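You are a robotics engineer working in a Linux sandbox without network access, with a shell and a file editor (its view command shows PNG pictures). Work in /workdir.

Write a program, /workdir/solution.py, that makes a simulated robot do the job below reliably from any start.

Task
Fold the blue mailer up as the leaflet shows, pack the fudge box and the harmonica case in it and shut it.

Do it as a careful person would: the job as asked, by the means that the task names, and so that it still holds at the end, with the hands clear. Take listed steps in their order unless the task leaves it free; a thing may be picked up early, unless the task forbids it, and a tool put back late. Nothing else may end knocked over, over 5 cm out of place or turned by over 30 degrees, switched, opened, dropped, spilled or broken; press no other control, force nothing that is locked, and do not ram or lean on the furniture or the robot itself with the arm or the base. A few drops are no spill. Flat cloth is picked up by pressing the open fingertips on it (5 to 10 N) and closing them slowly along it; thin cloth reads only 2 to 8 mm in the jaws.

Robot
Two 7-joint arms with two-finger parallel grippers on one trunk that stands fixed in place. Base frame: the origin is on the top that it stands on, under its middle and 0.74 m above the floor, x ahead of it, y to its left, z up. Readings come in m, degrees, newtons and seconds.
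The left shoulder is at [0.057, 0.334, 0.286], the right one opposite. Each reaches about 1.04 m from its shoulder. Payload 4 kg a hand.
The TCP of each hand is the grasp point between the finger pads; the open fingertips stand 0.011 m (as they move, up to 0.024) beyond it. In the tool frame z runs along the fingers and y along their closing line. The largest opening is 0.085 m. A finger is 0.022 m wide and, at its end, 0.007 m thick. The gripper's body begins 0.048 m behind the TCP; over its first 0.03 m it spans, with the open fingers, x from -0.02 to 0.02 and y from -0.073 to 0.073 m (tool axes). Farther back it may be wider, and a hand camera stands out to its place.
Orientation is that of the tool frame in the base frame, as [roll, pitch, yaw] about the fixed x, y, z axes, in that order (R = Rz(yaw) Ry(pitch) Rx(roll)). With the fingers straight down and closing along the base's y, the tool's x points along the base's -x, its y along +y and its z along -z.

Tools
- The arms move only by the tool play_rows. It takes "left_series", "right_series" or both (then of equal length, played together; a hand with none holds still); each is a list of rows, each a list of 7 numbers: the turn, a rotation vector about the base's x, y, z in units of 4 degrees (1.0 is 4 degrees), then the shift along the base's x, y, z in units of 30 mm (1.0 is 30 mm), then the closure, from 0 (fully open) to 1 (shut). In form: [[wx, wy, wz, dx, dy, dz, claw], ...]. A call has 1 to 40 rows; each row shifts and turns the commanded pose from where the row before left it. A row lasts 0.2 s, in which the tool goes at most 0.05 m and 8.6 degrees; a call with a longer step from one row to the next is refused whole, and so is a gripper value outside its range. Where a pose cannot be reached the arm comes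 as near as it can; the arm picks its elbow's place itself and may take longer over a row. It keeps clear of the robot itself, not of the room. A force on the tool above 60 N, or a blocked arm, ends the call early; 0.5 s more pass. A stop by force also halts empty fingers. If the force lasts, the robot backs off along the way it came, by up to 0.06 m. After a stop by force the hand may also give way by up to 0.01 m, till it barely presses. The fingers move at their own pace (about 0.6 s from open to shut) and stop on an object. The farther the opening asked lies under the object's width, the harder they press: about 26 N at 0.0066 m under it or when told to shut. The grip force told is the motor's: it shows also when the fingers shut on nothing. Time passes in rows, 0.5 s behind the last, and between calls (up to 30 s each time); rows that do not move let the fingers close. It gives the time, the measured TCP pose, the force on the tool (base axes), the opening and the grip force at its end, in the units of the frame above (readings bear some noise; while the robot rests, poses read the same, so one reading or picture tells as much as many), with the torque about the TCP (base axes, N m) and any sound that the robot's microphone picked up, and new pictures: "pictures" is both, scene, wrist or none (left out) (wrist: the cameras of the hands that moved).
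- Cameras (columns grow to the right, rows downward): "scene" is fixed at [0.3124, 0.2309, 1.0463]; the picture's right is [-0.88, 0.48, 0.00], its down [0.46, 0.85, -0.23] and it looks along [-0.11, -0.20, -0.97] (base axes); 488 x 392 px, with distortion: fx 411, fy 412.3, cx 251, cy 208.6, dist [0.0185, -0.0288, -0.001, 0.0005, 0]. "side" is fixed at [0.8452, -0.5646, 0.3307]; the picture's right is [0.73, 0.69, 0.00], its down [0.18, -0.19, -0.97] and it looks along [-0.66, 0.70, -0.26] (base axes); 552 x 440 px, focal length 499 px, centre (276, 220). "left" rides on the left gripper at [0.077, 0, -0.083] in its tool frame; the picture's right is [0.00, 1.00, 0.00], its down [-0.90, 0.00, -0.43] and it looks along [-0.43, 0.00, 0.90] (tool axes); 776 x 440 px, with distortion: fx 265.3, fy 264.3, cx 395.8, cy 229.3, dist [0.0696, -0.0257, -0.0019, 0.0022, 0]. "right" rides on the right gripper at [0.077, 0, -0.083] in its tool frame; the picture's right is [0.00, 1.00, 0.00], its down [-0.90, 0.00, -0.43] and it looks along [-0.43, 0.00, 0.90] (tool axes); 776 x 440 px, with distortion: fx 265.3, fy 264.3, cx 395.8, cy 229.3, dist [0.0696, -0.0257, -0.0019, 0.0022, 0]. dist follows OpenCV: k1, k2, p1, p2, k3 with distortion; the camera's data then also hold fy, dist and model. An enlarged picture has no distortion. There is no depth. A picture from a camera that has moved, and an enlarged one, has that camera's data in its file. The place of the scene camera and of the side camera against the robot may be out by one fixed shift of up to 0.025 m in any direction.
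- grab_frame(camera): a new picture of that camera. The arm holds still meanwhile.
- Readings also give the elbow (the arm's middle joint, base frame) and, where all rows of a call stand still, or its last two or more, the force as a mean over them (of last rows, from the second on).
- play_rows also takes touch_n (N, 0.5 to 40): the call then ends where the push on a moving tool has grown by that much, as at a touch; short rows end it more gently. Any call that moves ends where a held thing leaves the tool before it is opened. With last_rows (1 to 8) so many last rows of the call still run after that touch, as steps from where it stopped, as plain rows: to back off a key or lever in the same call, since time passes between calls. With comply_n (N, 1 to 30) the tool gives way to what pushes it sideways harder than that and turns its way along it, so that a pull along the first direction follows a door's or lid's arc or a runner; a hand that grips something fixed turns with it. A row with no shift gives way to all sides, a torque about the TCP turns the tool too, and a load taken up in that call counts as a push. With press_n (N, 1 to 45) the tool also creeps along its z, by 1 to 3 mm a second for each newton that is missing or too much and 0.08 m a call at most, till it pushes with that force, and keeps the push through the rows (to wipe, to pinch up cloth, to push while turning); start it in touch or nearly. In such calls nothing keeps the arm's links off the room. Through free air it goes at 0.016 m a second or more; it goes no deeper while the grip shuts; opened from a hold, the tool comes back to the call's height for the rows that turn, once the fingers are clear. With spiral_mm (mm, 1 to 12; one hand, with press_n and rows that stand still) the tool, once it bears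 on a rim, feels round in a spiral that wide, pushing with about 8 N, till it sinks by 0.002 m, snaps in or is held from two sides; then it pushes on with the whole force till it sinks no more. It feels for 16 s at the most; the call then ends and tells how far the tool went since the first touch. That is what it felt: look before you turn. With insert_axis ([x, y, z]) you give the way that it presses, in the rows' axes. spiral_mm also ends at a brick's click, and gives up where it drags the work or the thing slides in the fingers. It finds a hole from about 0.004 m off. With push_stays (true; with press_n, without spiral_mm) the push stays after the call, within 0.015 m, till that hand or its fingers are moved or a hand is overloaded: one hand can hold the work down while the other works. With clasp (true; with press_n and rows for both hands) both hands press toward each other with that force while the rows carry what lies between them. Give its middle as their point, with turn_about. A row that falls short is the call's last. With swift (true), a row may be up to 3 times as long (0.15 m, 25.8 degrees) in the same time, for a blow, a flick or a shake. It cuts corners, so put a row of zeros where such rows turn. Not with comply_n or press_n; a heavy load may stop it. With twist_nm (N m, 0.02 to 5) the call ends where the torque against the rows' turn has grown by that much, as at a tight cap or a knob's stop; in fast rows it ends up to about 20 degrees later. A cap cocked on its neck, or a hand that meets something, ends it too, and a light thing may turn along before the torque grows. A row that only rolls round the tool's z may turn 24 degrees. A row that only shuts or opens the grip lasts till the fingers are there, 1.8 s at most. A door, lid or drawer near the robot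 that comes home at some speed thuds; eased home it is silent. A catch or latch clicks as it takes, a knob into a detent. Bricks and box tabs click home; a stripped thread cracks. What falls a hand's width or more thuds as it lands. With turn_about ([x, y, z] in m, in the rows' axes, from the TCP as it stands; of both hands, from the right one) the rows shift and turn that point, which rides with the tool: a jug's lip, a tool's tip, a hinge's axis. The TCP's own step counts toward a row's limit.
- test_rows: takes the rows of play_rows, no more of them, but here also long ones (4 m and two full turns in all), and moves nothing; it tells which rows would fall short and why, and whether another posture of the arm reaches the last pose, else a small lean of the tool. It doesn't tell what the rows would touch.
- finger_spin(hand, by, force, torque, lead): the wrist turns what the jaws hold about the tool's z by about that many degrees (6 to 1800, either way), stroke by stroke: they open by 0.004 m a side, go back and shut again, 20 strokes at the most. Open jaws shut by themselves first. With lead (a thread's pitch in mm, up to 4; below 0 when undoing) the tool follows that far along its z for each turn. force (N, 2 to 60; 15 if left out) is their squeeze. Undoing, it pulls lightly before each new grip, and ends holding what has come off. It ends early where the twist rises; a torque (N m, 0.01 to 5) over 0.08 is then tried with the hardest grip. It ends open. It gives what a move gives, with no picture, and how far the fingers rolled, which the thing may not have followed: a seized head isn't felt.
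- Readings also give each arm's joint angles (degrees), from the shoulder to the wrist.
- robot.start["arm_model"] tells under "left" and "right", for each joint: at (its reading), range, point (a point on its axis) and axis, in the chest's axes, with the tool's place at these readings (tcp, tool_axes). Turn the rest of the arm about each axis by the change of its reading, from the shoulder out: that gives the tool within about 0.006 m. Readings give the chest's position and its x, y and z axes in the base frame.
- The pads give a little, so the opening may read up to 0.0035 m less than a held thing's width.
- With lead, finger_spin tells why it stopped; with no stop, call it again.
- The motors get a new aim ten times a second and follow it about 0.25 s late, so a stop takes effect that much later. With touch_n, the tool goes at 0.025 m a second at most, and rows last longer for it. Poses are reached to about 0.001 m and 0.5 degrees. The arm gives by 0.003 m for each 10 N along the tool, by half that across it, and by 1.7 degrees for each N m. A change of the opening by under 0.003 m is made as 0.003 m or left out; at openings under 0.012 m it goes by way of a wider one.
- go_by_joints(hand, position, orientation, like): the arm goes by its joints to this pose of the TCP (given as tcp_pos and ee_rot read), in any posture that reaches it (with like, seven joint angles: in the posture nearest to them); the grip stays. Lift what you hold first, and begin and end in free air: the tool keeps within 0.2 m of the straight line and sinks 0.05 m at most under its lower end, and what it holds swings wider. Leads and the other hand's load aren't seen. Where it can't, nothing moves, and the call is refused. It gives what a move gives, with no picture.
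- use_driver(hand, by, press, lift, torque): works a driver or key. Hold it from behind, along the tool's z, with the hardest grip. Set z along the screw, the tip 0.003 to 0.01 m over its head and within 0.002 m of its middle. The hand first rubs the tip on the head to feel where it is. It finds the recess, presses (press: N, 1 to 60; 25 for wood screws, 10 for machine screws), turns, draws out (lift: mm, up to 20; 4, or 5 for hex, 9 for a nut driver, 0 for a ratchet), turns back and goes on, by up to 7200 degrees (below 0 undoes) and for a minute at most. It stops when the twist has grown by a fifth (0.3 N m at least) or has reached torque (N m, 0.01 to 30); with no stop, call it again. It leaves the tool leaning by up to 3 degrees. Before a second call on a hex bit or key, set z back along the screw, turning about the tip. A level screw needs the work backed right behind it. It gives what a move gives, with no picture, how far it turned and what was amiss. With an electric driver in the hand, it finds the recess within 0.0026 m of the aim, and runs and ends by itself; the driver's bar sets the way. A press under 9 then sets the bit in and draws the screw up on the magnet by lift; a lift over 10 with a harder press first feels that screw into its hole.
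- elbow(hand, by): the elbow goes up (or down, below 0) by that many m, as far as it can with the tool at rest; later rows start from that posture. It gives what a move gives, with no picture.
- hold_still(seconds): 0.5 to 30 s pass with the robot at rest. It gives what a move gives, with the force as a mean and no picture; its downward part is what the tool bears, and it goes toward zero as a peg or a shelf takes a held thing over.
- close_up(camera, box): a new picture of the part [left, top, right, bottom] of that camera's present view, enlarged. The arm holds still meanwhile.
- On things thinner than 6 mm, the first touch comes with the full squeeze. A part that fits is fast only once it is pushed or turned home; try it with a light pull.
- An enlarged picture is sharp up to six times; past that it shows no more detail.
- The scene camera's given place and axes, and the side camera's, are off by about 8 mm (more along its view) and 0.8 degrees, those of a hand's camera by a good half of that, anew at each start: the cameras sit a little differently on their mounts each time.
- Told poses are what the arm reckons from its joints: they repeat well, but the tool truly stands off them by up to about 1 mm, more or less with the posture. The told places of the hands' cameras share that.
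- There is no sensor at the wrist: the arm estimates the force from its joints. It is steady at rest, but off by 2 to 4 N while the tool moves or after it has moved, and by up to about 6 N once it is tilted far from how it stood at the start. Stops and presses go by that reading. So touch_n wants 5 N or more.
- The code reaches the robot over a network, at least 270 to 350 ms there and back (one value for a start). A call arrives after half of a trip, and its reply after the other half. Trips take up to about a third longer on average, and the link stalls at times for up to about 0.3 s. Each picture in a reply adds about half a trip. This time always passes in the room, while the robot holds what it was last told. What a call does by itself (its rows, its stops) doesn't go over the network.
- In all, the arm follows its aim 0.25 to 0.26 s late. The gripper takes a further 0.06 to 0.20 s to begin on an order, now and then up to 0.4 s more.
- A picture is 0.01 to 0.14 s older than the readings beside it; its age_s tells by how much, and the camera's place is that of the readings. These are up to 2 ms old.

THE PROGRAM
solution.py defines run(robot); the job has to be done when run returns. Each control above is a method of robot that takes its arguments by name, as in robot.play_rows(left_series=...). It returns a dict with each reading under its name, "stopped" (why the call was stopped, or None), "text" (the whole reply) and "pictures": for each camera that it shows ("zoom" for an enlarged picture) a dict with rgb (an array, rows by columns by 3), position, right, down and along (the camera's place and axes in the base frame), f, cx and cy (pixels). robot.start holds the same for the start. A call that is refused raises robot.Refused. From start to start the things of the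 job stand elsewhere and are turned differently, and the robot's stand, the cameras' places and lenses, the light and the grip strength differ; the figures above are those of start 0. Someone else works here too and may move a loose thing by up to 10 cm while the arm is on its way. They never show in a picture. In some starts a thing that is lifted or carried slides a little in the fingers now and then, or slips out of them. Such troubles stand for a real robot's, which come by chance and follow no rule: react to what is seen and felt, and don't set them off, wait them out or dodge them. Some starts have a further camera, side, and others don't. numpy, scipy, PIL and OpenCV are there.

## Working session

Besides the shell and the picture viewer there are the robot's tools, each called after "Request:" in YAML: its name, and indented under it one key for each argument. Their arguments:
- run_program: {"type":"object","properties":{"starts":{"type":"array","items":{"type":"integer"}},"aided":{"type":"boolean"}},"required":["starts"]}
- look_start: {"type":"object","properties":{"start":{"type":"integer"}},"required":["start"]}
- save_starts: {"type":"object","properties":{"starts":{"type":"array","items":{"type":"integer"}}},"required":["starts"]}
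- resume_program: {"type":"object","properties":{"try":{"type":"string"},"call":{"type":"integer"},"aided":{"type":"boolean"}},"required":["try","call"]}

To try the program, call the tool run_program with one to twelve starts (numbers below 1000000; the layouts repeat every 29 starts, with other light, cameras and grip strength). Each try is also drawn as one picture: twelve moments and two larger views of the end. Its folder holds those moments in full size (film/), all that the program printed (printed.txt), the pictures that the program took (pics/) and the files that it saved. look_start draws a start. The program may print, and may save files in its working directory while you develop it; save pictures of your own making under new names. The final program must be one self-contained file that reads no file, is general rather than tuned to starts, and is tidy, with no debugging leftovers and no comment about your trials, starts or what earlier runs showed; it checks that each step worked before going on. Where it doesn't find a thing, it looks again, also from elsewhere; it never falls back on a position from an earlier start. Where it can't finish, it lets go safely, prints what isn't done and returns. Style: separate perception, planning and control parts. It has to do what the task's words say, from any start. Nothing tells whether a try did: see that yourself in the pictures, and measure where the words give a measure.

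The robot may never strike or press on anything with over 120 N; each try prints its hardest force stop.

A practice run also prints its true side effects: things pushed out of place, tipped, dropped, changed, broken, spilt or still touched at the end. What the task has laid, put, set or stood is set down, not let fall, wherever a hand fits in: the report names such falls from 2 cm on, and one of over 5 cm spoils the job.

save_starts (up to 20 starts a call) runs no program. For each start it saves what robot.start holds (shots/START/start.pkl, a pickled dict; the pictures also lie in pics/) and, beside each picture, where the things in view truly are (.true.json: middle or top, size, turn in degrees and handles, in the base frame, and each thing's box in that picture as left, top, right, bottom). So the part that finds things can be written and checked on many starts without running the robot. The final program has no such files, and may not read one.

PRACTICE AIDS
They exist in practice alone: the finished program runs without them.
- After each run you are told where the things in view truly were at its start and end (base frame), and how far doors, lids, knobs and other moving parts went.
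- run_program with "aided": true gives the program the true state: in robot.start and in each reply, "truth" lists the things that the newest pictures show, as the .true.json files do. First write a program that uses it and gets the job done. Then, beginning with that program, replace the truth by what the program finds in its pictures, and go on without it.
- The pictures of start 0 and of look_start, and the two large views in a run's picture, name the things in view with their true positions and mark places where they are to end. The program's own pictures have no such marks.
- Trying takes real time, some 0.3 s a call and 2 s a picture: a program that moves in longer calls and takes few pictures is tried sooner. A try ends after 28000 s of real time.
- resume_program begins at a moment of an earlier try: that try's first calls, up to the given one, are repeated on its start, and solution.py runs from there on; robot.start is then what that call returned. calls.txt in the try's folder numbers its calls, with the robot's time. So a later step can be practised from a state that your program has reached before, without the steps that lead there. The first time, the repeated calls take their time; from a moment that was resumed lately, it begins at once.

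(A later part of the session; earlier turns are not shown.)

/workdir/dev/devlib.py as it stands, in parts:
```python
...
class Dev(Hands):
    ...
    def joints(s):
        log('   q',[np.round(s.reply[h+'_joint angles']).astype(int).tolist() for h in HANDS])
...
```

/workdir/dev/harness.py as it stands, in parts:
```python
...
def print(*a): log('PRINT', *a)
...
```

Request:
run_program:
  starts: [438,422,423,485,456]
  aided: true

```text
start 438: the program ran to its end; ended at 811 s after 240 calls; force stops 0; side effects: none; picture: runs/098_start438/film.png
truly, at the start (base frame, m): blue mailer middle [0.205, -0.025, 0.002], turned 116.0 degrees; fudge box middle [0.17, -0.403, 0.011], turned -115.0 degrees; blue mailer inside top [0.202, -0.027, 0.003], turned 116.0 degrees; harmonica case middle [0.196, 0.25, 0.011], turned -13.0 degrees; folded teal t-shirt middle [0.083, -0.705, 0.031], turned 91.0 degrees; peg middle [0.276, -0.82, 0.008], turned 168.0 degrees; peg middle [0.281, -0.75, 0.008], turned -175.0 degrees; folded blue t-shirt middle [0.08, -0.709, 0.01], turned 89.0 degrees; peg middle [0.276, -0.69, 0.008], turned 178.0 degrees; blue mailer front wall middle [0.283, 0.013, 0.002], turned to 0.0 degrees (shut 90.0, open 0.0); blue mailer left front ear middle [0.329, -0.085, 0.002], turned to -0.0 degrees (shut 90.0, open 0.0); blue mailer right front ear middle [0.234, 0.11, 0.002], turned to -0.0 degrees (shut 90.0, open 0.0); blue mailer left outer wall middle [0.258, -0.134, 0.002], turned to -0.0 degrees (shut 90.0, open 0.0); blue mailer left wall top middle [0.274, -0.166, 0.002], turned to 0.0 degrees (shut 90.0, open 0.0); blue mailer right outer wall middle [0.152, 0.084, 0.002], turned to -0.0 degrees (shut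 90.0, open 0.0); blue mailer left inner wall middle [0.289, -0.198, 0.002], turned to 0.0 degrees (shut 90.0, open 0.0)
truly, at the end (base frame, m): blue mailer middle [0.266, 0.008, 0.002], turned 87.0 degrees; fudge box middle [0.269, 0.006, 0.014], turned -93.0 degrees; blue mailer inside top [0.262, 0.008, 0.003], turned 87.0 degrees; harmonica case middle [0.266, 0.008, 0.035], turned -93.0 degrees; blue mailer right wall top middle [0.27, 0.093, 0.066], turned to 91.5 degrees (shut 90.0, open 0.0); blue mailer left wall top middle [0.262, -0.077, 0.066], turned to 91.2 degrees (shut 90.0, open 0.0); blue mailer right front ear middle [0.3, 0.091, 0.033], turned to 89.5 degrees (shut 90.0, open 0.0); blue mailer left front ear middle [0.292, -0.079, 0.033], turned to 89.5 degrees (shut 90.0, open 0.0); blue mailer right outer wall middle [0.27, 0.096, 0.034], turned to 89.6 degrees (shut 90.0, open 0.0); blue mailer left outer wall middle [0.262, -0.081, 0.034], turned to 89.6 degrees (shut 90.0, open 0.0); blue mailer right lid wing middle [0.268, 0.081, 0.041], turned to 99.9 degrees (shut 90.0, open 0.0); blue mailer left lid wing middle [0.261, -0.065, 0.041], turned to 100.0 degrees (shut 90.0, open 0.0); blue mailer right inner wall middle [0.27, 0.089, 0.034], turned to 87.8 degrees (shut 90.0, open 0.0); blue mailer left inner wall middle [0.262, -0.074, 0.034], turned to 88.2 degrees (shut 90.0, open 0.0); blue mailer right back ear middle [0.24, 0.094, 0.032], turned to 89.5 degrees (shut 90.0, open 0.0); blue mailer left back ear middle [0.232, -0.076, 0.032], turned to 89.5 degrees (shut 90.0, open 0.0)
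truly, parts that move: blue mailer front wall turns from 90 (shut) to 0 (open) degrees: 0 at the start, -6.9 to 142.7 on the way, 89.2 at the end; blue mailer left front ear turns from 90 (shut) to 0 (open) degrees: -0 at the start, -15.1 to 123.3 on the way, 89.5 at the end; blue mailer right front ear turns from 90 (shut) to 0 (open) degrees: -0 at the start, -15.1 to 117.6 on the way, 89.5 at the end; blue mailer left outer wall turns from 90 (shut) to 0 (open) degrees: -0 at the start, -0.2 to 90.4 on the way, 89.6 at the end; blue mailer left wall top turns from 90 (shut) to 0 (open) degrees: 0 at the start, -0.4 to 94.4 on the way, 91.2 at the end; blue mailer right outer wall turns from 90 (shut) to 0 (open) degrees: -0 at the start, -0.1 to 90.4 on the way, 89.6 at the end; blue mailer left inner wall turns from 90 (shut) to 0 (open) degrees: 0 at the start, 0 to 138.8 on the way, 88.2 at the end; blue mailer right wall top turns from 90 (shut) to 0 (open) degrees: 0 at the start, 0 to 94.8 on the way, 91.5 at the end

start 422: the program ran to its end; ended at 748 s after 221 calls; force stops 0; side effects: none; picture: runs/098_start422/film.png
truly, at the start (base frame, m): blue mailer middle [0.155, 0.077, 0.002], turned 102.0 degrees; fudge box middle [0.198, -0.3, 0.011], turned -93.0 degrees; blue mailer inside top [0.151, 0.077, 0.003], turned 102.0 degrees; harmonica case middle [0.219, 0.339, 0.011], turned -155.0 degrees; blue mailer left front ear middle [0.261, -0.011, 0.002], turned to -0.0 degrees (shut 90.0, open 0.0); blue mailer left inner wall middle [0.195, -0.11, 0.002], turned to 0.0 degrees (shut 90.0, open 0.0); blue mailer left wall top middle [0.188, -0.076, 0.002], turned to 0.0 degrees (shut 90.0, open 0.0); blue mailer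 front wall middle [0.239, 0.095, 0.002], turned to 0.0 degrees (shut 90.0, open 0.0); blue mailer left outer wall middle [0.18, -0.041, 0.002], turned to -0.0 degrees (shut 90.0, open 0.0)
truly, at the end (base frame, m): blue mailer middle [0.262, 0.007, 0.002], turned 89.0 degrees; fudge box middle [0.263, 0.007, 0.014], turned 90.0 degrees; blue mailer inside top [0.258, 0.007, 0.003], turned 89.0 degrees; harmonica case middle [0.261, 0.006, 0.035], turned 89.0 degrees; blue mailer left wall top middle [0.261, -0.078, 0.067], turned to 89.1 degrees (shut 90.0, open 0.0); blue mailer right wall top middle [0.263, 0.092, 0.066], turned to 91.8 degrees (shut 90.0, open 0.0); blue mailer left front ear middle [0.291, -0.079, 0.033], turned to 89.5 degrees (shut 90.0, open 0.0); blue mailer right front ear middle [0.293, 0.092, 0.033], turned to 89.5 degrees (shut 90.0, open 0.0); blue mailer left outer wall middle [0.261, -0.082, 0.034], turned to 89.6 degrees (shut 90.0, open 0.0); blue mailer right outer wall middle [0.263, 0.095, 0.034], turned to 89.6 degrees (shut 90.0, open 0.0); blue mailer left lid wing middle [0.259, -0.066, 0.041], turned to 99.8 degrees (shut 90.0, open 0.0); blue mailer left inner wall middle [0.261, -0.074, 0.035], turned to 90.2 degrees (shut 90.0, open 0.0); blue mailer right lid wing middle [0.261, 0.08, 0.041], turned to 99.9 degrees (shut 90.0, open 0.0); blue mailer right inner wall middle [0.263, 0.088, 0.034], turned to 87.5 degrees (shut 90.0, open 0.0); blue mailer left back ear middle [0.231, -0.078, 0.032], turned to 89.5 degrees (shut 90.0, open 0.0); blue mailer right back ear middle [0.233, 0.092, 0.032], turned to 89.5 degrees (shut 90.0, open 0.0)
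truly, parts that move: blue mailer left front ear turns from 90 (shut) to 0 (open) degrees: -0 at the start, -19.4 to 121.2 on the way, 89.5 at the end; blue mailer left inner wall turns from 90 (shut) to 0 (open) degrees: 0 at the start, 0 to 139.2 on the way, 90.2 at the end; blue mailer left wall top turns from 90 (shut) to 0 (open) degrees: 0 at the start, -0.5 to 92.3 on the way, 89.1 at the end; blue mailer front wall turns from 90 (shut) to 0 (open) degrees: 0 at the start, -6.3 to 144.2 on the way, 89.3 at the end; blue mailer left outer wall turns from 90 (shut) to 0 (open) degrees: -0 at the start, -0.3 to 90.4 on the way, 89.6 at the end; blue mailer left back ear turns from 90 (shut) to 0 (open) degrees: 0 at the start, -15.9 to 131.9 on the way, 89.5 at the end; blue mailer left lid wing turns from 90 (shut) to 0 (open) degrees: 0 at the start, -0.2 to 172 on the way, 99.8 at the end; blue mailer right front ear turns from 90 (shut) to 0 (open) degrees: -0 at the start, -19.4 to 119.1 on the way, 89.5 at the end

start 423: the program ran to its end; ended at 864 s after 292 calls; force stops 0; side effects: none; picture: runs/098_start423/film.png
truly, at the start (base frame, m): blue mailer middle [0.214, -0.032, 0.002], turned 101.0 degrees; fudge box middle [0.225, -0.379, 0.011], turned -129.0 degrees; blue mailer inside top [0.21, -0.033, 0.003], turned 101.0 degrees; harmonica case middle [0.254, 0.284, 0.011], turned -138.0 degrees; blue mailer right front ear middle [0.277, 0.091, 0.002], turned to -0.0 degrees (shut 90.0, open 0.0); blue mailer front wall middle [0.299, -0.016, 0.002], turned to 0.0 degrees (shut 90.0, open 0.0); blue mailer right outer wall middle [0.191, 0.087, 0.002], turned to -0.0 degrees (shut 90.0, open 0.0); blue mailer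 right wall top middle [0.184, 0.122, 0.002], turned to 0.0 degrees (shut 90.0, open 0.0); blue mailer left front ear middle [0.318, -0.123, 0.002], turned to -0.0 degrees (shut 90.0, open 0.0); blue mailer right inner wall middle [0.178, 0.156, 0.002], turned to 0.0 degrees (shut 90.0, open 0.0); blue mailer left inner wall middle [0.251, -0.221, 0.002], turned to 0.0 degrees (shut 90.0, open 0.0); blue mailer left wall top middle [0.244, -0.186, 0.002], turned to 0.0 degrees (shut 90.0, open 0.0); blue mailer left outer wall middle [0.237, -0.151, 0.002], turned to -0.0 degrees (shut 90.0, open 0.0)
truly, at the end (base frame, m): blue mailer middle [0.269, 0.009, 0.002], turned 87.0 degrees; fudge box middle [0.272, 0.008, 0.014], turned -93.0 degrees; blue mailer inside top [0.265, 0.009, 0.003], turned 87.0 degrees; harmonica case middle [0.269, 0.012, 0.035], turned 87.0 degrees; blue mailer left wall top middle [0.265, -0.076, 0.067], turned to 90.7 degrees (shut 90.0, open 0.0); blue mailer right wall top middle [0.273, 0.094, 0.066], turned to 91.8 degrees (shut 90.0, open 0.0); blue mailer left front ear middle [0.296, -0.078, 0.033], turned to 89.5 degrees (shut 90.0, open 0.0); blue mailer right front ear middle [0.304, 0.093, 0.033], turned to 89.5 degrees (shut 90.0, open 0.0); blue mailer left outer wall middle [0.265, -0.079, 0.034], turned to 89.6 degrees (shut 90.0, open 0.0); blue mailer right outer wall middle [0.273, 0.097, 0.034], turned to 89.6 degrees (shut 90.0, open 0.0); blue mailer left lid wing middle [0.265, -0.064, 0.041], turned to 99.8 degrees (shut 90.0, open 0.0); blue mailer left inner wall middle [0.265, -0.072, 0.035], turned to 88.7 degrees (shut 90.0, open 0.0); blue mailer right lid wing middle [0.271, 0.082, 0.041], turned to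 100.0 degrees (shut 90.0, open 0.0); blue mailer right inner wall middle [0.273, 0.09, 0.034], turned to 87.6 degrees (shut 90.0, open 0.0); blue mailer left back ear middle [0.236, -0.075, 0.032], turned to 89.5 degrees (shut 90.0, open 0.0); blue mailer right back ear middle [0.244, 0.095, 0.032], turned to 89.5 degrees (shut 90.0, open 0.0)
truly, parts that move: blue mailer right front ear turns from 90 (shut) to 0 (open) degrees: -0 at the start, -14.3 to 124.1 on the way, 89.5 at the end; blue mailer front wall turns from 90 (shut) to 0 (open) degrees: 0 at the start, -6.7 to 142.3 on the way, 89.4 at the end; blue mailer right outer wall turns from 90 (shut) to 0 (open) degrees: -0 at the start, -0.1 to 90.4 on the way, 89.6 at the end; blue mailer right wall top turns from 90 (shut) to 0 (open) degrees: 0 at the start, 0 to 94.8 on the way, 91.8 at the end; blue mailer left front ear turns from 90 (shut) to 0 (open) degrees: -0 at the start, -14.3 to 121.7 on the way, 89.5 at the end; blue mailer right inner wall turns from 90 (shut) to 0 (open) degrees: 0 at the start, -0.1 to 138.2 on the way, 87.6 at the end; blue mailer left inner wall turns from 90 (shut) to 0 (open) degrees: 0 at the start, 0 to 138.4 on the way, 88.7 at the end; blue mailer left wall top turns from 90 (shut) to 0 (open) degrees: 0 at the start, -0.4 to 94.5 on the way, 90.7 at the end

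start 485: the program ran to its end; ended at 824 s after 246 calls; force stops 0; side effects: none; picture: runs/098_start485/film.png
truly, at the start (base frame, m): blue mailer middle [0.109, 0.151, 0.002], turned 88.0 degrees; fudge box middle [0.102, -0.195, 0.011], turned 158.0 degrees; blue mailer inside top [0.105, 0.151, 0.003], turned 88.0 degrees; harmonica case middle [0.004, 0.445, 0.011], turned -157.0 degrees; blue mailer left front ear middle [0.191, 0.039, 0.002], turned to -0.0 degrees (shut 90.0, open 0.0); blue mailer front wall middle [0.195, 0.148, 0.002], turned to 0.0 degrees (shut 90.0, open 0.0); blue mailer left outer wall middle [0.105, 0.03, 0.002], turned to -0.0 degrees (shut 90.0, open 0.0); blue mailer left wall top middle [0.104, -0.006, 0.002], turned to 0.0 degrees (shut 90.0, open 0.0); blue mailer left inner wall middle [0.103, -0.041, 0.002], turned to 0.0 degrees (shut 90.0, open 0.0); blue mailer right front ear middle [0.197, 0.257, 0.002], turned to -0.0 degrees (shut 90.0, open 0.0)
truly, at the end (base frame, m): blue mailer middle [0.162, 0.011, 0.002], turned 90.0 degrees; fudge box middle [0.165, 0.012, 0.014], turned -90.0 degrees; blue mailer inside top [0.158, 0.011, 0.003], turned 90.0 degrees; harmonica case middle [0.161, 0.012, 0.035], turned 91.0 degrees; blue mailer right wall top middle [0.162, 0.096, 0.067], turned to 90.8 degrees (shut 90.0, open 0.0); blue mailer left wall top middle [0.163, -0.074, 0.067], turned to 88.5 degrees (shut 90.0, open 0.0); blue mailer left front ear middle [0.193, -0.074, 0.033], turned to 89.5 degrees (shut 90.0, open 0.0); blue mailer right front ear middle [0.192, 0.096, 0.033], turned to 89.5 degrees (shut 90.0, open 0.0); blue mailer right outer wall middle [0.162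, 0.1, 0.034], turned to 89.6 degrees (shut 90.0, open 0.0); blue mailer left outer wall middle [0.163, -0.078, 0.034], turned to 89.6 degrees (shut 90.0, open 0.0); blue mailer right lid wing middle [0.16, 0.084, 0.041], turned to 99.7 degrees (shut 90.0, open 0.0); blue mailer left lid wing middle [0.161, -0.062, 0.041], turned to 99.8 degrees (shut 90.0, open 0.0); blue mailer left inner wall middle [0.163, -0.07, 0.035], turned to 90.9 degrees (shut 90.0, open 0.0); blue mailer right inner wall middle [0.162, 0.092, 0.034], turned to 88.6 degrees (shut 90.0, open 0.0); blue mailer right back ear middle [0.132, 0.096, 0.032], turned to 89.5 degrees (shut 90.0, open 0.0); blue mailer left back ear middle [0.133, -0.074, 0.032], turned to 89.5 degrees (shut 90.0, open 0.0)
truly, parts that move: blue mailer left front ear turns from 90 (shut) to 0 (open) degrees: -0 at the start, -20.4 to 120.8 on the way, 89.5 at the end; blue mailer front wall turns from 90 (shut) to 0 (open) degrees: 0 at the start, -6.2 to 144.6 on the way, 89.3 at the end; blue mailer left outer wall turns from 90 (shut) to 0 (open) degrees: -0 at the start, -0 to 90.4 on the way, 89.6 at the end; blue mailer left wall top turns from 90 (shut) to 0 (open) degrees: 0 at the start, -0.5 to 91.9 on the way, 88.5 at the end; blue mailer left inner wall turns from 90 (shut) to 0 (open) degrees: 0 at the start, 0 to 139 on the way, 90.9 at the end; blue mailer right front ear turns from 90 (shut) to 0 (open) degrees: -0 at the start, -20.4 to 121.8 on the way, 89.5 at the end; blue mailer right outer wall turns from 90 (shut) to 0 (open) degrees: -0 at the start, -0.2 to 90.5 on the way, 89.6 at the end; blue mailer right wall top turns from 90 (shut) to 0 (open) degrees: 0 at the start, 0 to 94 on the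 way, 90.8 at the end

start 456: the program ran to its end; ended at 828 s after 258 calls; force stops 0; side effects: none; picture: runs/098_start456/film.png
truly, at the start (base frame, m): blue mailer middle [0.109, 0.151, 0.002], turned 88.0 degrees; fudge box middle [0.102, -0.195, 0.011], turned 158.0 degrees; blue mailer inside top [0.105, 0.151, 0.003], turned 88.0 degrees; harmonica case middle [0.004, 0.445, 0.011], turned -157.0 degrees; blue mailer left front ear middle [0.191, 0.039, 0.002], turned to -0.0 degrees (shut 90.0, open 0.0); blue mailer front wall middle [0.195, 0.148, 0.002], turned to 0.0 degrees (shut 90.0, open 0.0); blue mailer left outer wall middle [0.105, 0.03, 0.002], turned to -0.0 degrees (shut 90.0, open 0.0); blue mailer right front ear middle [0.197, 0.257, 0.002], turned to -0.0 degrees (shut 90.0, open 0.0); blue mailer left wall top middle [0.104, -0.006, 0.002], turned to 0.0 degrees (shut 90.0, open 0.0); blue mailer left inner wall middle [0.103, -0.041, 0.002], turned to 0.0 degrees (shut 90.0, open 0.0)
truly, at the end (base frame, m): blue mailer middle [0.164, 0.006, 0.002], turned 91.0 degrees; fudge box middle [0.168, 0.005, 0.014], turned -89.0 degrees; blue mailer inside top [0.16, 0.006, 0.003], turned 91.0 degrees; harmonica case middle [0.165, 0.008, 0.035], turned 92.0 degrees; blue mailer right wall top middle [0.162, 0.091, 0.066], turned to 91.0 degrees (shut 90.0, open 0.0); blue mailer left wall top middle [0.166, -0.079, 0.067], turned to 89.4 degrees (shut 90.0, open 0.0); blue mailer right front ear middle [0.192, 0.092, 0.033], turned to 89.5 degrees (shut 90.0, open 0.0); blue mailer left front ear middle [0.197, -0.078, 0.033], turned to 89.5 degrees (shut 90.0, open 0.0); blue mailer right outer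 wall middle [0.162, 0.095, 0.034], turned to 89.6 degrees (shut 90.0, open 0.0); blue mailer left outer wall middle [0.166, -0.082, 0.034], turned to 89.6 degrees (shut 90.0, open 0.0); blue mailer right lid wing middle [0.161, 0.079, 0.041], turned to 99.8 degrees (shut 90.0, open 0.0); blue mailer right inner wall middle [0.162, 0.087, 0.034], turned to 88.4 degrees (shut 90.0, open 0.0); blue mailer left lid wing middle [0.164, -0.067, 0.041], turned to 99.8 degrees (shut 90.0, open 0.0); blue mailer left inner wall middle [0.166, -0.075, 0.035], turned to 89.9 degrees (shut 90.0, open 0.0); blue mailer left back ear middle [0.137, -0.08, 0.032], turned to 89.5 degrees (shut 90.0, open 0.0); blue mailer lid middle [0.164, 0.006, 0.064], turned to 91.4 degrees (shut 90.0, open 0.0)
truly, parts that move: blue mailer left front ear turns from 90 (shut) to 0 (open) degrees: -0 at the start, -18.4 to 121.3 on the way, 89.5 at the end; blue mailer front wall turns from 90 (shut) to 0 (open) degrees: 0 at the start, -6 to 143.8 on the way, 89.3 at the end; blue mailer left outer wall turns from 90 (shut) to 0 (open) degrees: -0 at the start, -0 to 90.4 on the way, 89.6 at the end; blue mailer right front ear turns from 90 (shut) to 0 (open) degrees: -0 at the start, -18.4 to 129.1 on the way, 89.5 at the end; blue mailer left wall top turns from 90 (shut) to 0 (open) degrees: 0 at the start, -0.5 to 92.5 on the way, 89.4 at the end; blue mailer left inner wall turns from 90 (shut) to 0 (open) degrees: 0 at the start, 0 to 135.8 on the way, 89.9 at the end; blue mailer right outer wall turns from 90 (shut) to 0 (open) degrees: -0 at the start, -0.2 to 90.4 on the way, 89.6 at the end; blue mailer right wall top turns from 90 (shut) to 0 (open) degrees: 0 at the start, 0 to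 93.9 on the way, 91 at the end
```

```bash
cd /workdir && cat src/[a-e]*.py > solution.py; for d in runs/098_*; do echo $d; grep -h "UNWIND\|PRINT\|== end\|out of reach" $d/log.txt | cut -c1-200; done; grep RANGE runs/098_start438/log.txt; python3 - <<'E'
import glob,numpy as np
for d in sorted(glob.glob('/workdir/runs/098_*')):
    L=[eval(l) for l in open(d+'/joints.txt')][2:]
    for h in (2,3):
        q=np.array([l[h] for l in L]); print(d[-8:], 'lr'[h-2], q.min(0).round().astype(int), q.max(0).round().astype(int))
E
```

```text
runs/098_start422
== end M=262,7,2/89/0 LBE=90 LFE=90 LIW=90 LLW=100 LOW=90 LWT=89 RBE=90 RFE=90 RIW=88 RLW=100 ROW=90 RWT=92 {'fudge box': [0.263, 0.007, 0.014], 'harmonica case': [0.261, 0.006, 0.035]}
runs/098_start423
PRINT Trouble in packing the fudge box: stopped in row 10 (right hand): the held thing left the tool
PRINT Trouble in packing the fudge box: stopped in row 5 (right hand): the held thing left the tool
   UNWIND right [118, 5, 90, 99, -10, 90, -26]
== end M=269,9,2/87/0 LBE=90 LFE=90 LIW=89 LLW=100 LOW=90 LWT=91 RBE=90 RFE=90 RIW=88 RLW=100 ROW=90 RWT=92 {'fudge box': [0.272, 0.008, 0.014], 'harmonica case': [0.269, 0.012, 0.035]}
runs/098_start438
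PRINT Trouble in laying the blank ready: the fudge box is not between the fingers
== end M=266,8,2/87/0 LBE=90 LFE=90 LIW=88 LLW=100 LOW=90 LWT=91 RBE=90 RFE=90 RIW=88 RLW=100 ROW=90 RWT=92 {'fudge box': [0.269, 0.006, 0.014], 'harmonica case': [0.266, 0.008, 0.035]}
runs/098_start456
== end M=164,6,2/91/0 LBE=90 LFE=90 LIW=90 LLW=100 LOW=90 LWT=89 RBE=90 RFE=90 RIW=88 RLW=100 ROW=90 RWT=91 {'fudge box': [0.168, 0.005, 0.014], 'harmonica case': [0.165, 0.008, 0.035]}
runs/098_start485
== end M=162,11,2/90/0 LBE=90 LFE=90 LIW=91 LLW=100 LOW=90 LWT=88 RBE=90 RFE=90 RIW=89 RLW=100 ROW=90 RWT=91 {'fudge box': [0.165, 0.012, 0.014], 'harmonica case': [0.161, 0.012, 0.035]}
RANGE 0 l q1[-33,57] q2[-3,38] q3[-25,46] q5[-12,1] q7[-134,50] r q1[-60,63] q2[-3,72] q3[-43,48] q5[-52,61] q7[-134,92]
RANGE 1 l q1[25,36] q2[19,39] q3[-7,11] q5[-16,-5] q7[-73,-34] r q1[57,57] q2[40,40] q3[-17,-17] q5[61,61] q7[56,56]
RANGE 2 l q1[32,82] q2[3,57] q3[11,24] q5[-24,-2] q7[-146,-105] r q1[-9,71] q2[16,40] q3[-41,-13] q5[2,67] q7[-32,60]
RANGE 3 l q1[44,55] q2[3,29] q3[1,14] q5[-9,-1] q7[-129,-76] r q1[14,14] q2[36,36] q3[-15,-15] q5[4,4] q7[-32,-32]
RANGE 4 l q1[30,53] q2[3,42] q3[-9,14] q5[-8,-1] q7[-128,-33] r q1[9,38] q2[17,36] q3[-20,-14] q5[1,10] q7[-60,-29]
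RANGE 5 l q1[-3,78] q2[4,50] q3[-38,41] q5[-48,17] q7[-127,118] r q1[37,37] q2[36,36] q3[-14,-14] q5[10,10] q7[-60,-60]
RANGE 6 l q1[47,47] q2[37,37] q3[11,11] q5[-28,-28] q7[-11,-10] r q1[-10,63] q2[5,59] q3[-55,21] q5[-39,35] q7[-137,97]
RANGE 7 l q1[37,64] q2[4,48] q3[11,25] q5[-31,-2] q7[-127,1] r q1[35,41] q2[35,42] q3[-3,1] q5[-17,-14] q7[-30,-24]
RANGE 8 l q1[43,43] q2[48,48] q3[16,17] q5[-31,-30] q7[-4,-3] r q1[32,57] q2[5,48] q3[-2,15] q5[-28,-2] q7[-132,-12]
RANGE 9 l q1[36,100] q2[6,38] q3[18,66] q5[-43,-7] q7[-118,-7] r q1[36,41] q2[15,47] q3[7,15] q5[-28,-9] q7[-19,-12]
RANGE 10 l q1[50,50] q2[41,41] q3[24,24] q5[-30,-30] q7[-5,-4] r q1[30,89] q2[5,39] q3[9,48] q5[-42,-5] q7[-129,-17]
RANGE 11 l q1[50,50] q2[41,41] q3[24,24] q5[-31,-30] q7[-4,-4] r q1[36,64] q2[-1,32] q3[-4,32] q5[-41,4] q7[-18,77]
RANGE 12 l q1[-7,49] q2[17,18] q3[34,67] q5[-17,-13] q7[-8,32] r q1[37,75] q2[11,43] q3[-1,31] q5[-29,17] q7[-63,32]
RANGE 13 l q1[21,88] q2[10,36] q3[9,41] q5[-36,-0] q7[-54,45] r q1[-10,43] q2[15,16] q3[22,62] q5[-14,-10] q7[-18,28]
RANGE 14 l q1[45,54] q2[17,43] q3[38,39] q5[-52,-14] q7[-32,-6] r q1[43,62] q2[14,29] q3[2,32] q5[-23,-6] q7[-18,67]
start422 l [ -13   -3  -38   36  -52  -15 -145] [100  67  66 144  20  94 117]
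start422 r [ -25   -3  -67   32  -35  -12 -140] [ 73  70  56 143  77  89  85]
start423 l [ -26   -3  -50   68  -43  -12 -152] [ 82  57  61 143  30  91 106]
start423 r [ -32   -3  -44   35  -60  -12 -135] [126  67  95 142  62 100 108]
start438 l [ -33   -3  -38   69  -52  -14 -146] [100  57  67 143  17  94 118]
start438 r [ -60   -3  -55   34  -52  -12 -137] [ 89  72  62 143  67  89  97]
start456 l [ -36   -8  -27   45  -70  -13 -152] [ 76  66  62 144  21  89 132]
start456 r [ -25  -11  -66   85  -46   -7 -145] [ 91  63  72 144  76  89  83]
start485 l [-132   -9  -25   46  -70  -13 -151] [ 79  65  58 144  15  89 131]
start485 r [ -26  -11  -71   85  -42   -7 -146] [ 78  68  60 144  78  89  74]
```

```bash
cd /workdir && cat src/[a-e]*.py > /tmp/build.py && cmp /tmp/build.py solution.py && python3 -m py_compile solution.py && awk 'length>140' solution.py | wc -l && wc -l solution.py && cp solution.py old/solution_099.py && rm -rf old/src_099 && cp -r src old/src_099 && grep -n "truth\|open(" solution.py | head
```

```text
0
1753 solution.py
```

Request:
run_program:
  starts: [446,447,448,449,450,451,452,453,454,455,467,514]

```text
start 446: the program ran to its end; ended at 795 s after 250 calls; force stops 0; side effects: none; picture: runs/099_start446/film.png
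truly, at the start (base frame, m): blue mailer middle [0.164, 0.186, 0.002], turned 82.0 degrees; fudge box middle [0.012, -0.136, 0.011], turned 157.0 degrees; blue mailer inside top [0.16, 0.187, 0.003], turned 82.0 degrees; harmonica case middle [0.202, 0.479, 0.011], turned -42.0 degrees; blue mailer left front ear middle [0.233, 0.067, 0.002], turned to -0.0 degrees (shut 90.0, open 0.0); blue mailer front wall middle [0.249, 0.174, 0.002], turned to 0.0 degrees (shut 90.0, open 0.0); blue mailer left outer wall middle [0.147, 0.066, 0.002], turned to -0.0 degrees (shut 90.0, open 0.0); blue mailer left wall top middle [0.143, 0.031, 0.002], turned to 0.0 degrees (shut 90.0, open 0.0); blue mailer left inner wall middle [0.138, -0.004, 0.002], turned to 0.0 degrees (shut 90.0, open 0.0); blue mailer right front ear middle [0.263, 0.282, 0.002], turned to -0.0 degrees (shut 90.0, open 0.0); blue mailer left back ear middle [0.065, 0.09, 0.002], turned to 0.0 degrees (shut 90.0, open 0.0); blue mailer right outer wall middle [0.18, 0.306, 0.002], turned to -0.0 degrees (shut 90.0, open 0.0); blue mailer back wall middle [0.078, 0.198, 0.002], turned to -0.0 degrees (shut 90.0, open 0.0); blue mailer right wall top middle [0.185, 0.342, 0.002], turned to 0.0 degrees (shut 90.0, open 0.0); blue mailer right inner wall middle [0.19, 0.376, 0.002], turned to 0.0 degrees (shut 90.0, open 0.0); blue mailer right back ear middle [0.094, 0.305, 0.002], turned to 0.0 degrees (shut 90.0, open 0.0)
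truly, at the end (base frame, m): blue mailer middle [0.266, 0.006, 0.002], turned 89.0 degrees; fudge box middle [0.269, 0.005, 0.014], turned -91.0 degrees; blue mailer inside top [0.262, 0.006, 0.003], turned 89.0 degrees; harmonica case middle [0.268, 0.006, 0.035], turned -92.0 degrees; blue mailer left wall top middle [0.264, -0.079, 0.067], turned to 88.9 degrees (shut 90.0, open 0.0); blue mailer right wall top middle [0.268, 0.091, 0.066], turned to 91.9 degrees (shut 90.0, open 0.0); blue mailer right front ear middle [0.299, 0.09, 0.033], turned to 89.5 degrees (shut 90.0, open 0.0); blue mailer left front ear middle [0.295, -0.08, 0.033], turned to 89.5 degrees (shut 90.0, open 0.0); blue mailer left outer wall middle [0.264, -0.083, 0.034], turned to 89.6 degrees (shut 90.0, open 0.0); blue mailer right outer wall middle [0.269, 0.094, 0.034], turned to 89.6 degrees (shut 90.0, open 0.0); blue mailer left lid wing middle [0.263, -0.067, 0.042], turned to 99.8 degrees (shut 90.0, open 0.0); blue mailer right lid wing middle [0.267, 0.079, 0.042], turned to 99.8 degrees (shut 90.0, open 0.0); blue mailer left inner wall middle [0.264, -0.076, 0.035], turned to 90.5 degrees (shut 90.0, open 0.0); blue mailer right inner wall middle [0.268, 0.087, 0.034], turned to 87.5 degrees (shut 90.0, open 0.0); blue mailer left back ear middle [0.235, -0.079, 0.032], turned to 89.5 degrees (shut 90.0, open 0.0); blue mailer right back ear middle [0.239, 0.092, 0.032], turned to 89.5 degrees (shut 90.0, open 0.0)
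truly, parts that move: blue mailer left front ear turns from 90 (shut) to 0 (open) degrees: -0 at the start, -18.6 to 121.3 on the way, 89.5 at the end; blue mailer front wall turns from 90 (shut) to 0 (open) degrees: 0 at the start, -6.8 to 143.8 on the way, 89.3 at the end; blue mailer left outer wall turns from 90 (shut) to 0 (open) degrees: -0 at the start, -0.1 to 90.4 on the way, 89.6 at the end; blue mailer left wall top turns from 90 (shut) to 0 (open) degrees: 0 at the start, -0.5 to 92.1 on the way, 88.9 at the end; blue mailer left inner wall turns from 90 (shut) to 0 (open) degrees: 0 at the start, 0 to 139.3 on the way, 90.5 at the end; blue mailer right front ear turns from 90 (shut) to 0 (open) degrees: -0 at the start, -18.6 to 115.2 on the way, 89.5 at the end; blue mailer left back ear turns from 90 (shut) to 0 (open) degrees: 0 at the start, -17 to 133.2 on the way, 89.5 at the end; blue mailer right outer wall turns from 90 (shut) to 0 (open) degrees: -0 at the start, -0.1 to 90.4 on the way, 89.6 at the end
Trouble in packing the fudge box: the fudge box is not between the fingers

start 447: the program ran to its end; ended at 710 s after 199 calls; force stops 0; side effects: none; picture: runs/099_start447/film.png
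truly, at the start (base frame, m): blue mailer middle [0.217, -0.021, 0.002], turned 88.0 degrees; fudge box middle [0.185, -0.354, 0.011], turned 39.0 degrees; blue mailer inside top [0.213, -0.021, 0.003], turned 88.0 degrees; harmonica case middle [0.286, 0.326, 0.011], turned 147.0 degrees; blue mailer right front ear middle [0.305, 0.085, 0.002], turned to -0.0 degrees (shut 90.0, open 0.0); blue mailer right inner wall middle [0.223, 0.171, 0.002], turned to 0.0 degrees (shut 90.0, open 0.0); blue mailer right wall top middle [0.222, 0.136, 0.002], turned to 0.0 degrees (shut 90.0, open 0.0); blue mailer right outer wall middle [0.221, 0.1, 0.002], turned to -0.0 degrees (shut 90.0, open 0.0); blue mailer front wall middle [0.303, -0.023, 0.002], turned to 0.0 degrees (shut 90.0, open 0.0); blue mailer left front ear middle [0.299, -0.132, 0.002], turned to -0.0 degrees (shut 90.0, open 0.0); blue mailer right back ear middle [0.135, 0.09, 0.002], turned to 0.0 degrees (shut 90.0, open 0.0); blue mailer left inner wall middle [0.212, -0.213, 0.002], turned to 0.0 degrees (shut 90.0, open 0.0); blue mailer back wall middle [0.131, -0.019, 0.002], turned to -0.0 degrees (shut 90.0, open 0.0); blue mailer left wall top middle [0.213, -0.178, 0.002], turned to 0.0 degrees (shut 90.0, open 0.0); blue mailer left outer wall middle [0.214, -0.142, 0.002], turned to -0.0 degrees (shut 90.0, open 0.0)
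truly, at the end (base frame, m): blue mailer middle [0.267, 0.007, 0.002], turned 89.0 degrees; fudge box middle [0.269, 0.006, 0.014], turned 89.0 degrees; blue mailer inside top [0.263, 0.007, 0.003], turned 89.0 degrees; harmonica case middle [0.265, 0.007, 0.035], turned 89.0 degrees; blue mailer left wall top middle [0.265, -0.078, 0.067], turned to 86.9 degrees (shut 90.0, open 0.0); blue mailer right wall top middle [0.268, 0.092, 0.066], turned to 91.4 degrees (shut 90.0, open 0.0); blue mailer left front ear middle [0.296, -0.079, 0.033], turned to 89.5 degrees (shut 90.0, open 0.0); blue mailer right front ear middle [0.298, 0.091, 0.033], turned to 89.5 degrees (shut 90.0, open 0.0); blue mailer left outer wall middle [0.265, -0.082, 0.034], turned to 89.6 degrees (shut 90.0, open 0.0); blue mailer right outer wall middle [0.268, 0.095, 0.034], turned to 89.6 degrees (shut 90.0, open 0.0); blue mailer left lid wing middle [0.264, -0.066, 0.041], turned to 99.9 degrees (shut 90.0, open 0.0); blue mailer left inner wall middle [0.265, -0.075, 0.035], turned to 92.4 degrees (shut 90.0, open 0.0); blue mailer right lid wing middle [0.266, 0.08, 0.041], turned to 99.9 degrees (shut 90.0, open 0.0); blue mailer right inner wall middle [0.268, 0.088, 0.034], turned to 87.9 degrees (shut 90.0, open 0.0); blue mailer left back ear middle [0.236, -0.078, 0.032], turned to 89.5 degrees (shut 90.0, open 0.0); blue mailer right back ear middle [0.238, 0.092, 0.032], turned to 89.5 degrees (shut 90.0, open 0.0)
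truly, parts that move: blue mailer right front ear turns from 90 (shut) to 0 (open) degrees: -0 at the start, -16.7 to 122.5 on the way, 89.5 at the end; blue mailer right inner wall turns from 90 (shut) to 0 (open) degrees: 0 at the start, 0 to 139.1 on the way, 87.9 at the end; blue mailer right wall top turns from 90 (shut) to 0 (open) degrees: 0 at the start, 0 to 94.4 on the way, 91.4 at the end; blue mailer right outer wall turns from 90 (shut) to 0 (open) degrees: -0 at the start, -0.1 to 90.4 on the way, 89.6 at the end; blue mailer front wall turns from 90 (shut) to 0 (open) degrees: 0 at the start, -6.5 to 143 on the way, 89.2 at the end; blue mailer left front ear turns from 90 (shut) to 0 (open) degrees: -0 at the start, -16.7 to 120.6 on the way, 89.5 at the end; blue mailer right back ear turns from 90 (shut) to 0 (open) degrees: 0 at the start, -17.4 to 131 on the way, 89.5 at the end; blue mailer left inner wall turns from 90 (shut) to 0 (open) degrees: 0 at the start, 0 to 139 on the way, 92.4 at the end

start 448: the program ran to its end; ended at 749 s after 217 calls; force stops 0; side effects: none; picture: runs/099_start448/film.png
truly, at the start (base frame, m): blue mailer middle [0.177, 0.138, 0.002], turned 81.0 degrees; fudge box middle [0.066, -0.151, 0.011], turned -65.0 degrees; blue mailer inside top [0.173, 0.138, 0.003], turned 81.0 degrees; harmonica case middle [0.21, 0.475, 0.011], turned 119.0 degrees; blue mailer left front ear middle [0.244, 0.017, 0.002], turned to -0.0 degrees (shut 90.0, open 0.0); blue mailer front wall middle [0.262, 0.124, 0.002], turned to 0.0 degrees (shut 90.0, open 0.0); blue mailer left outer wall middle [0.158, 0.018, 0.002], turned to -0.0 degrees (shut 90.0, open 0.0); blue mailer left wall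 top middle [0.153, -0.017, 0.002], turned to 0.0 degrees (shut 90.0, open 0.0); blue mailer left inner wall middle [0.147, -0.052, 0.002], turned to 0.0 degrees (shut 90.0, open 0.0); blue mailer right front ear middle [0.278, 0.232, 0.002], turned to -0.0 degrees (shut 90.0, open 0.0); blue mailer left back ear middle [0.076, 0.043, 0.002], turned to 0.0 degrees (shut 90.0, open 0.0); blue mailer right outer wall middle [0.196, 0.257, 0.002], turned to -0.0 degrees (shut 90.0, open 0.0); blue mailer back wall middle [0.091, 0.151, 0.002], turned to -0.0 degrees (shut 90.0, open 0.0); blue mailer right inner wall middle [0.207, 0.328, 0.002], turned to 0.0 degrees (shut 90.0, open 0.0); blue mailer right wall top middle [0.201, 0.293, 0.002], turned to 0.0 degrees (shut 90.0, open 0.0)
truly, at the end (base frame, m): blue mailer middle [0.263, 0.007, 0.002], turned 90.0 degrees; fudge box middle [0.267, 0.008, 0.014], turned 90.0 degrees; blue mailer inside top [0.259, 0.007, 0.003], turned 90.0 degrees; harmonica case middle [0.264, 0.01, 0.035], turned -90.0 degrees; blue mailer left wall top middle [0.263, -0.079, 0.067], turned to 86.3 degrees (shut 90.0, open 0.0); blue mailer right wall top middle [0.264, 0.092, 0.066], turned to 91.5 degrees (shut 90.0, open 0.0); blue mailer left front ear middle [0.294, -0.079, 0.033], turned to 89.5 degrees (shut 90.0, open 0.0); blue mailer right front ear middle [0.294, 0.092, 0.033], turned to 89.5 degrees (shut 90.0, open 0.0); blue mailer left outer wall middle [0.263, -0.082, 0.034], turned to 89.6 degrees (shut 90.0, open 0.0); blue mailer right outer wall middle [0.264, 0.095, 0.034], turned to 89.6 degrees (shut 90.0, open 0.0); blue mailer left lid wing middle [0.262, -0.066, 0.041], turned to 99.9 degrees (shut 90.0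, open 0.0); blue mailer left inner wall middle [0.263, -0.075, 0.035], turned to 93.0 degrees (shut 90.0, open 0.0); blue mailer right lid wing middle [0.263, 0.08, 0.041], turned to 99.8 degrees (shut 90.0, open 0.0); blue mailer right inner wall middle [0.264, 0.088, 0.034], turned to 87.9 degrees (shut 90.0, open 0.0); blue mailer left back ear middle [0.234, -0.078, 0.032], turned to 89.5 degrees (shut 90.0, open 0.0); blue mailer right back ear middle [0.234, 0.092, 0.032], turned to 89.5 degrees (shut 90.0, open 0.0)
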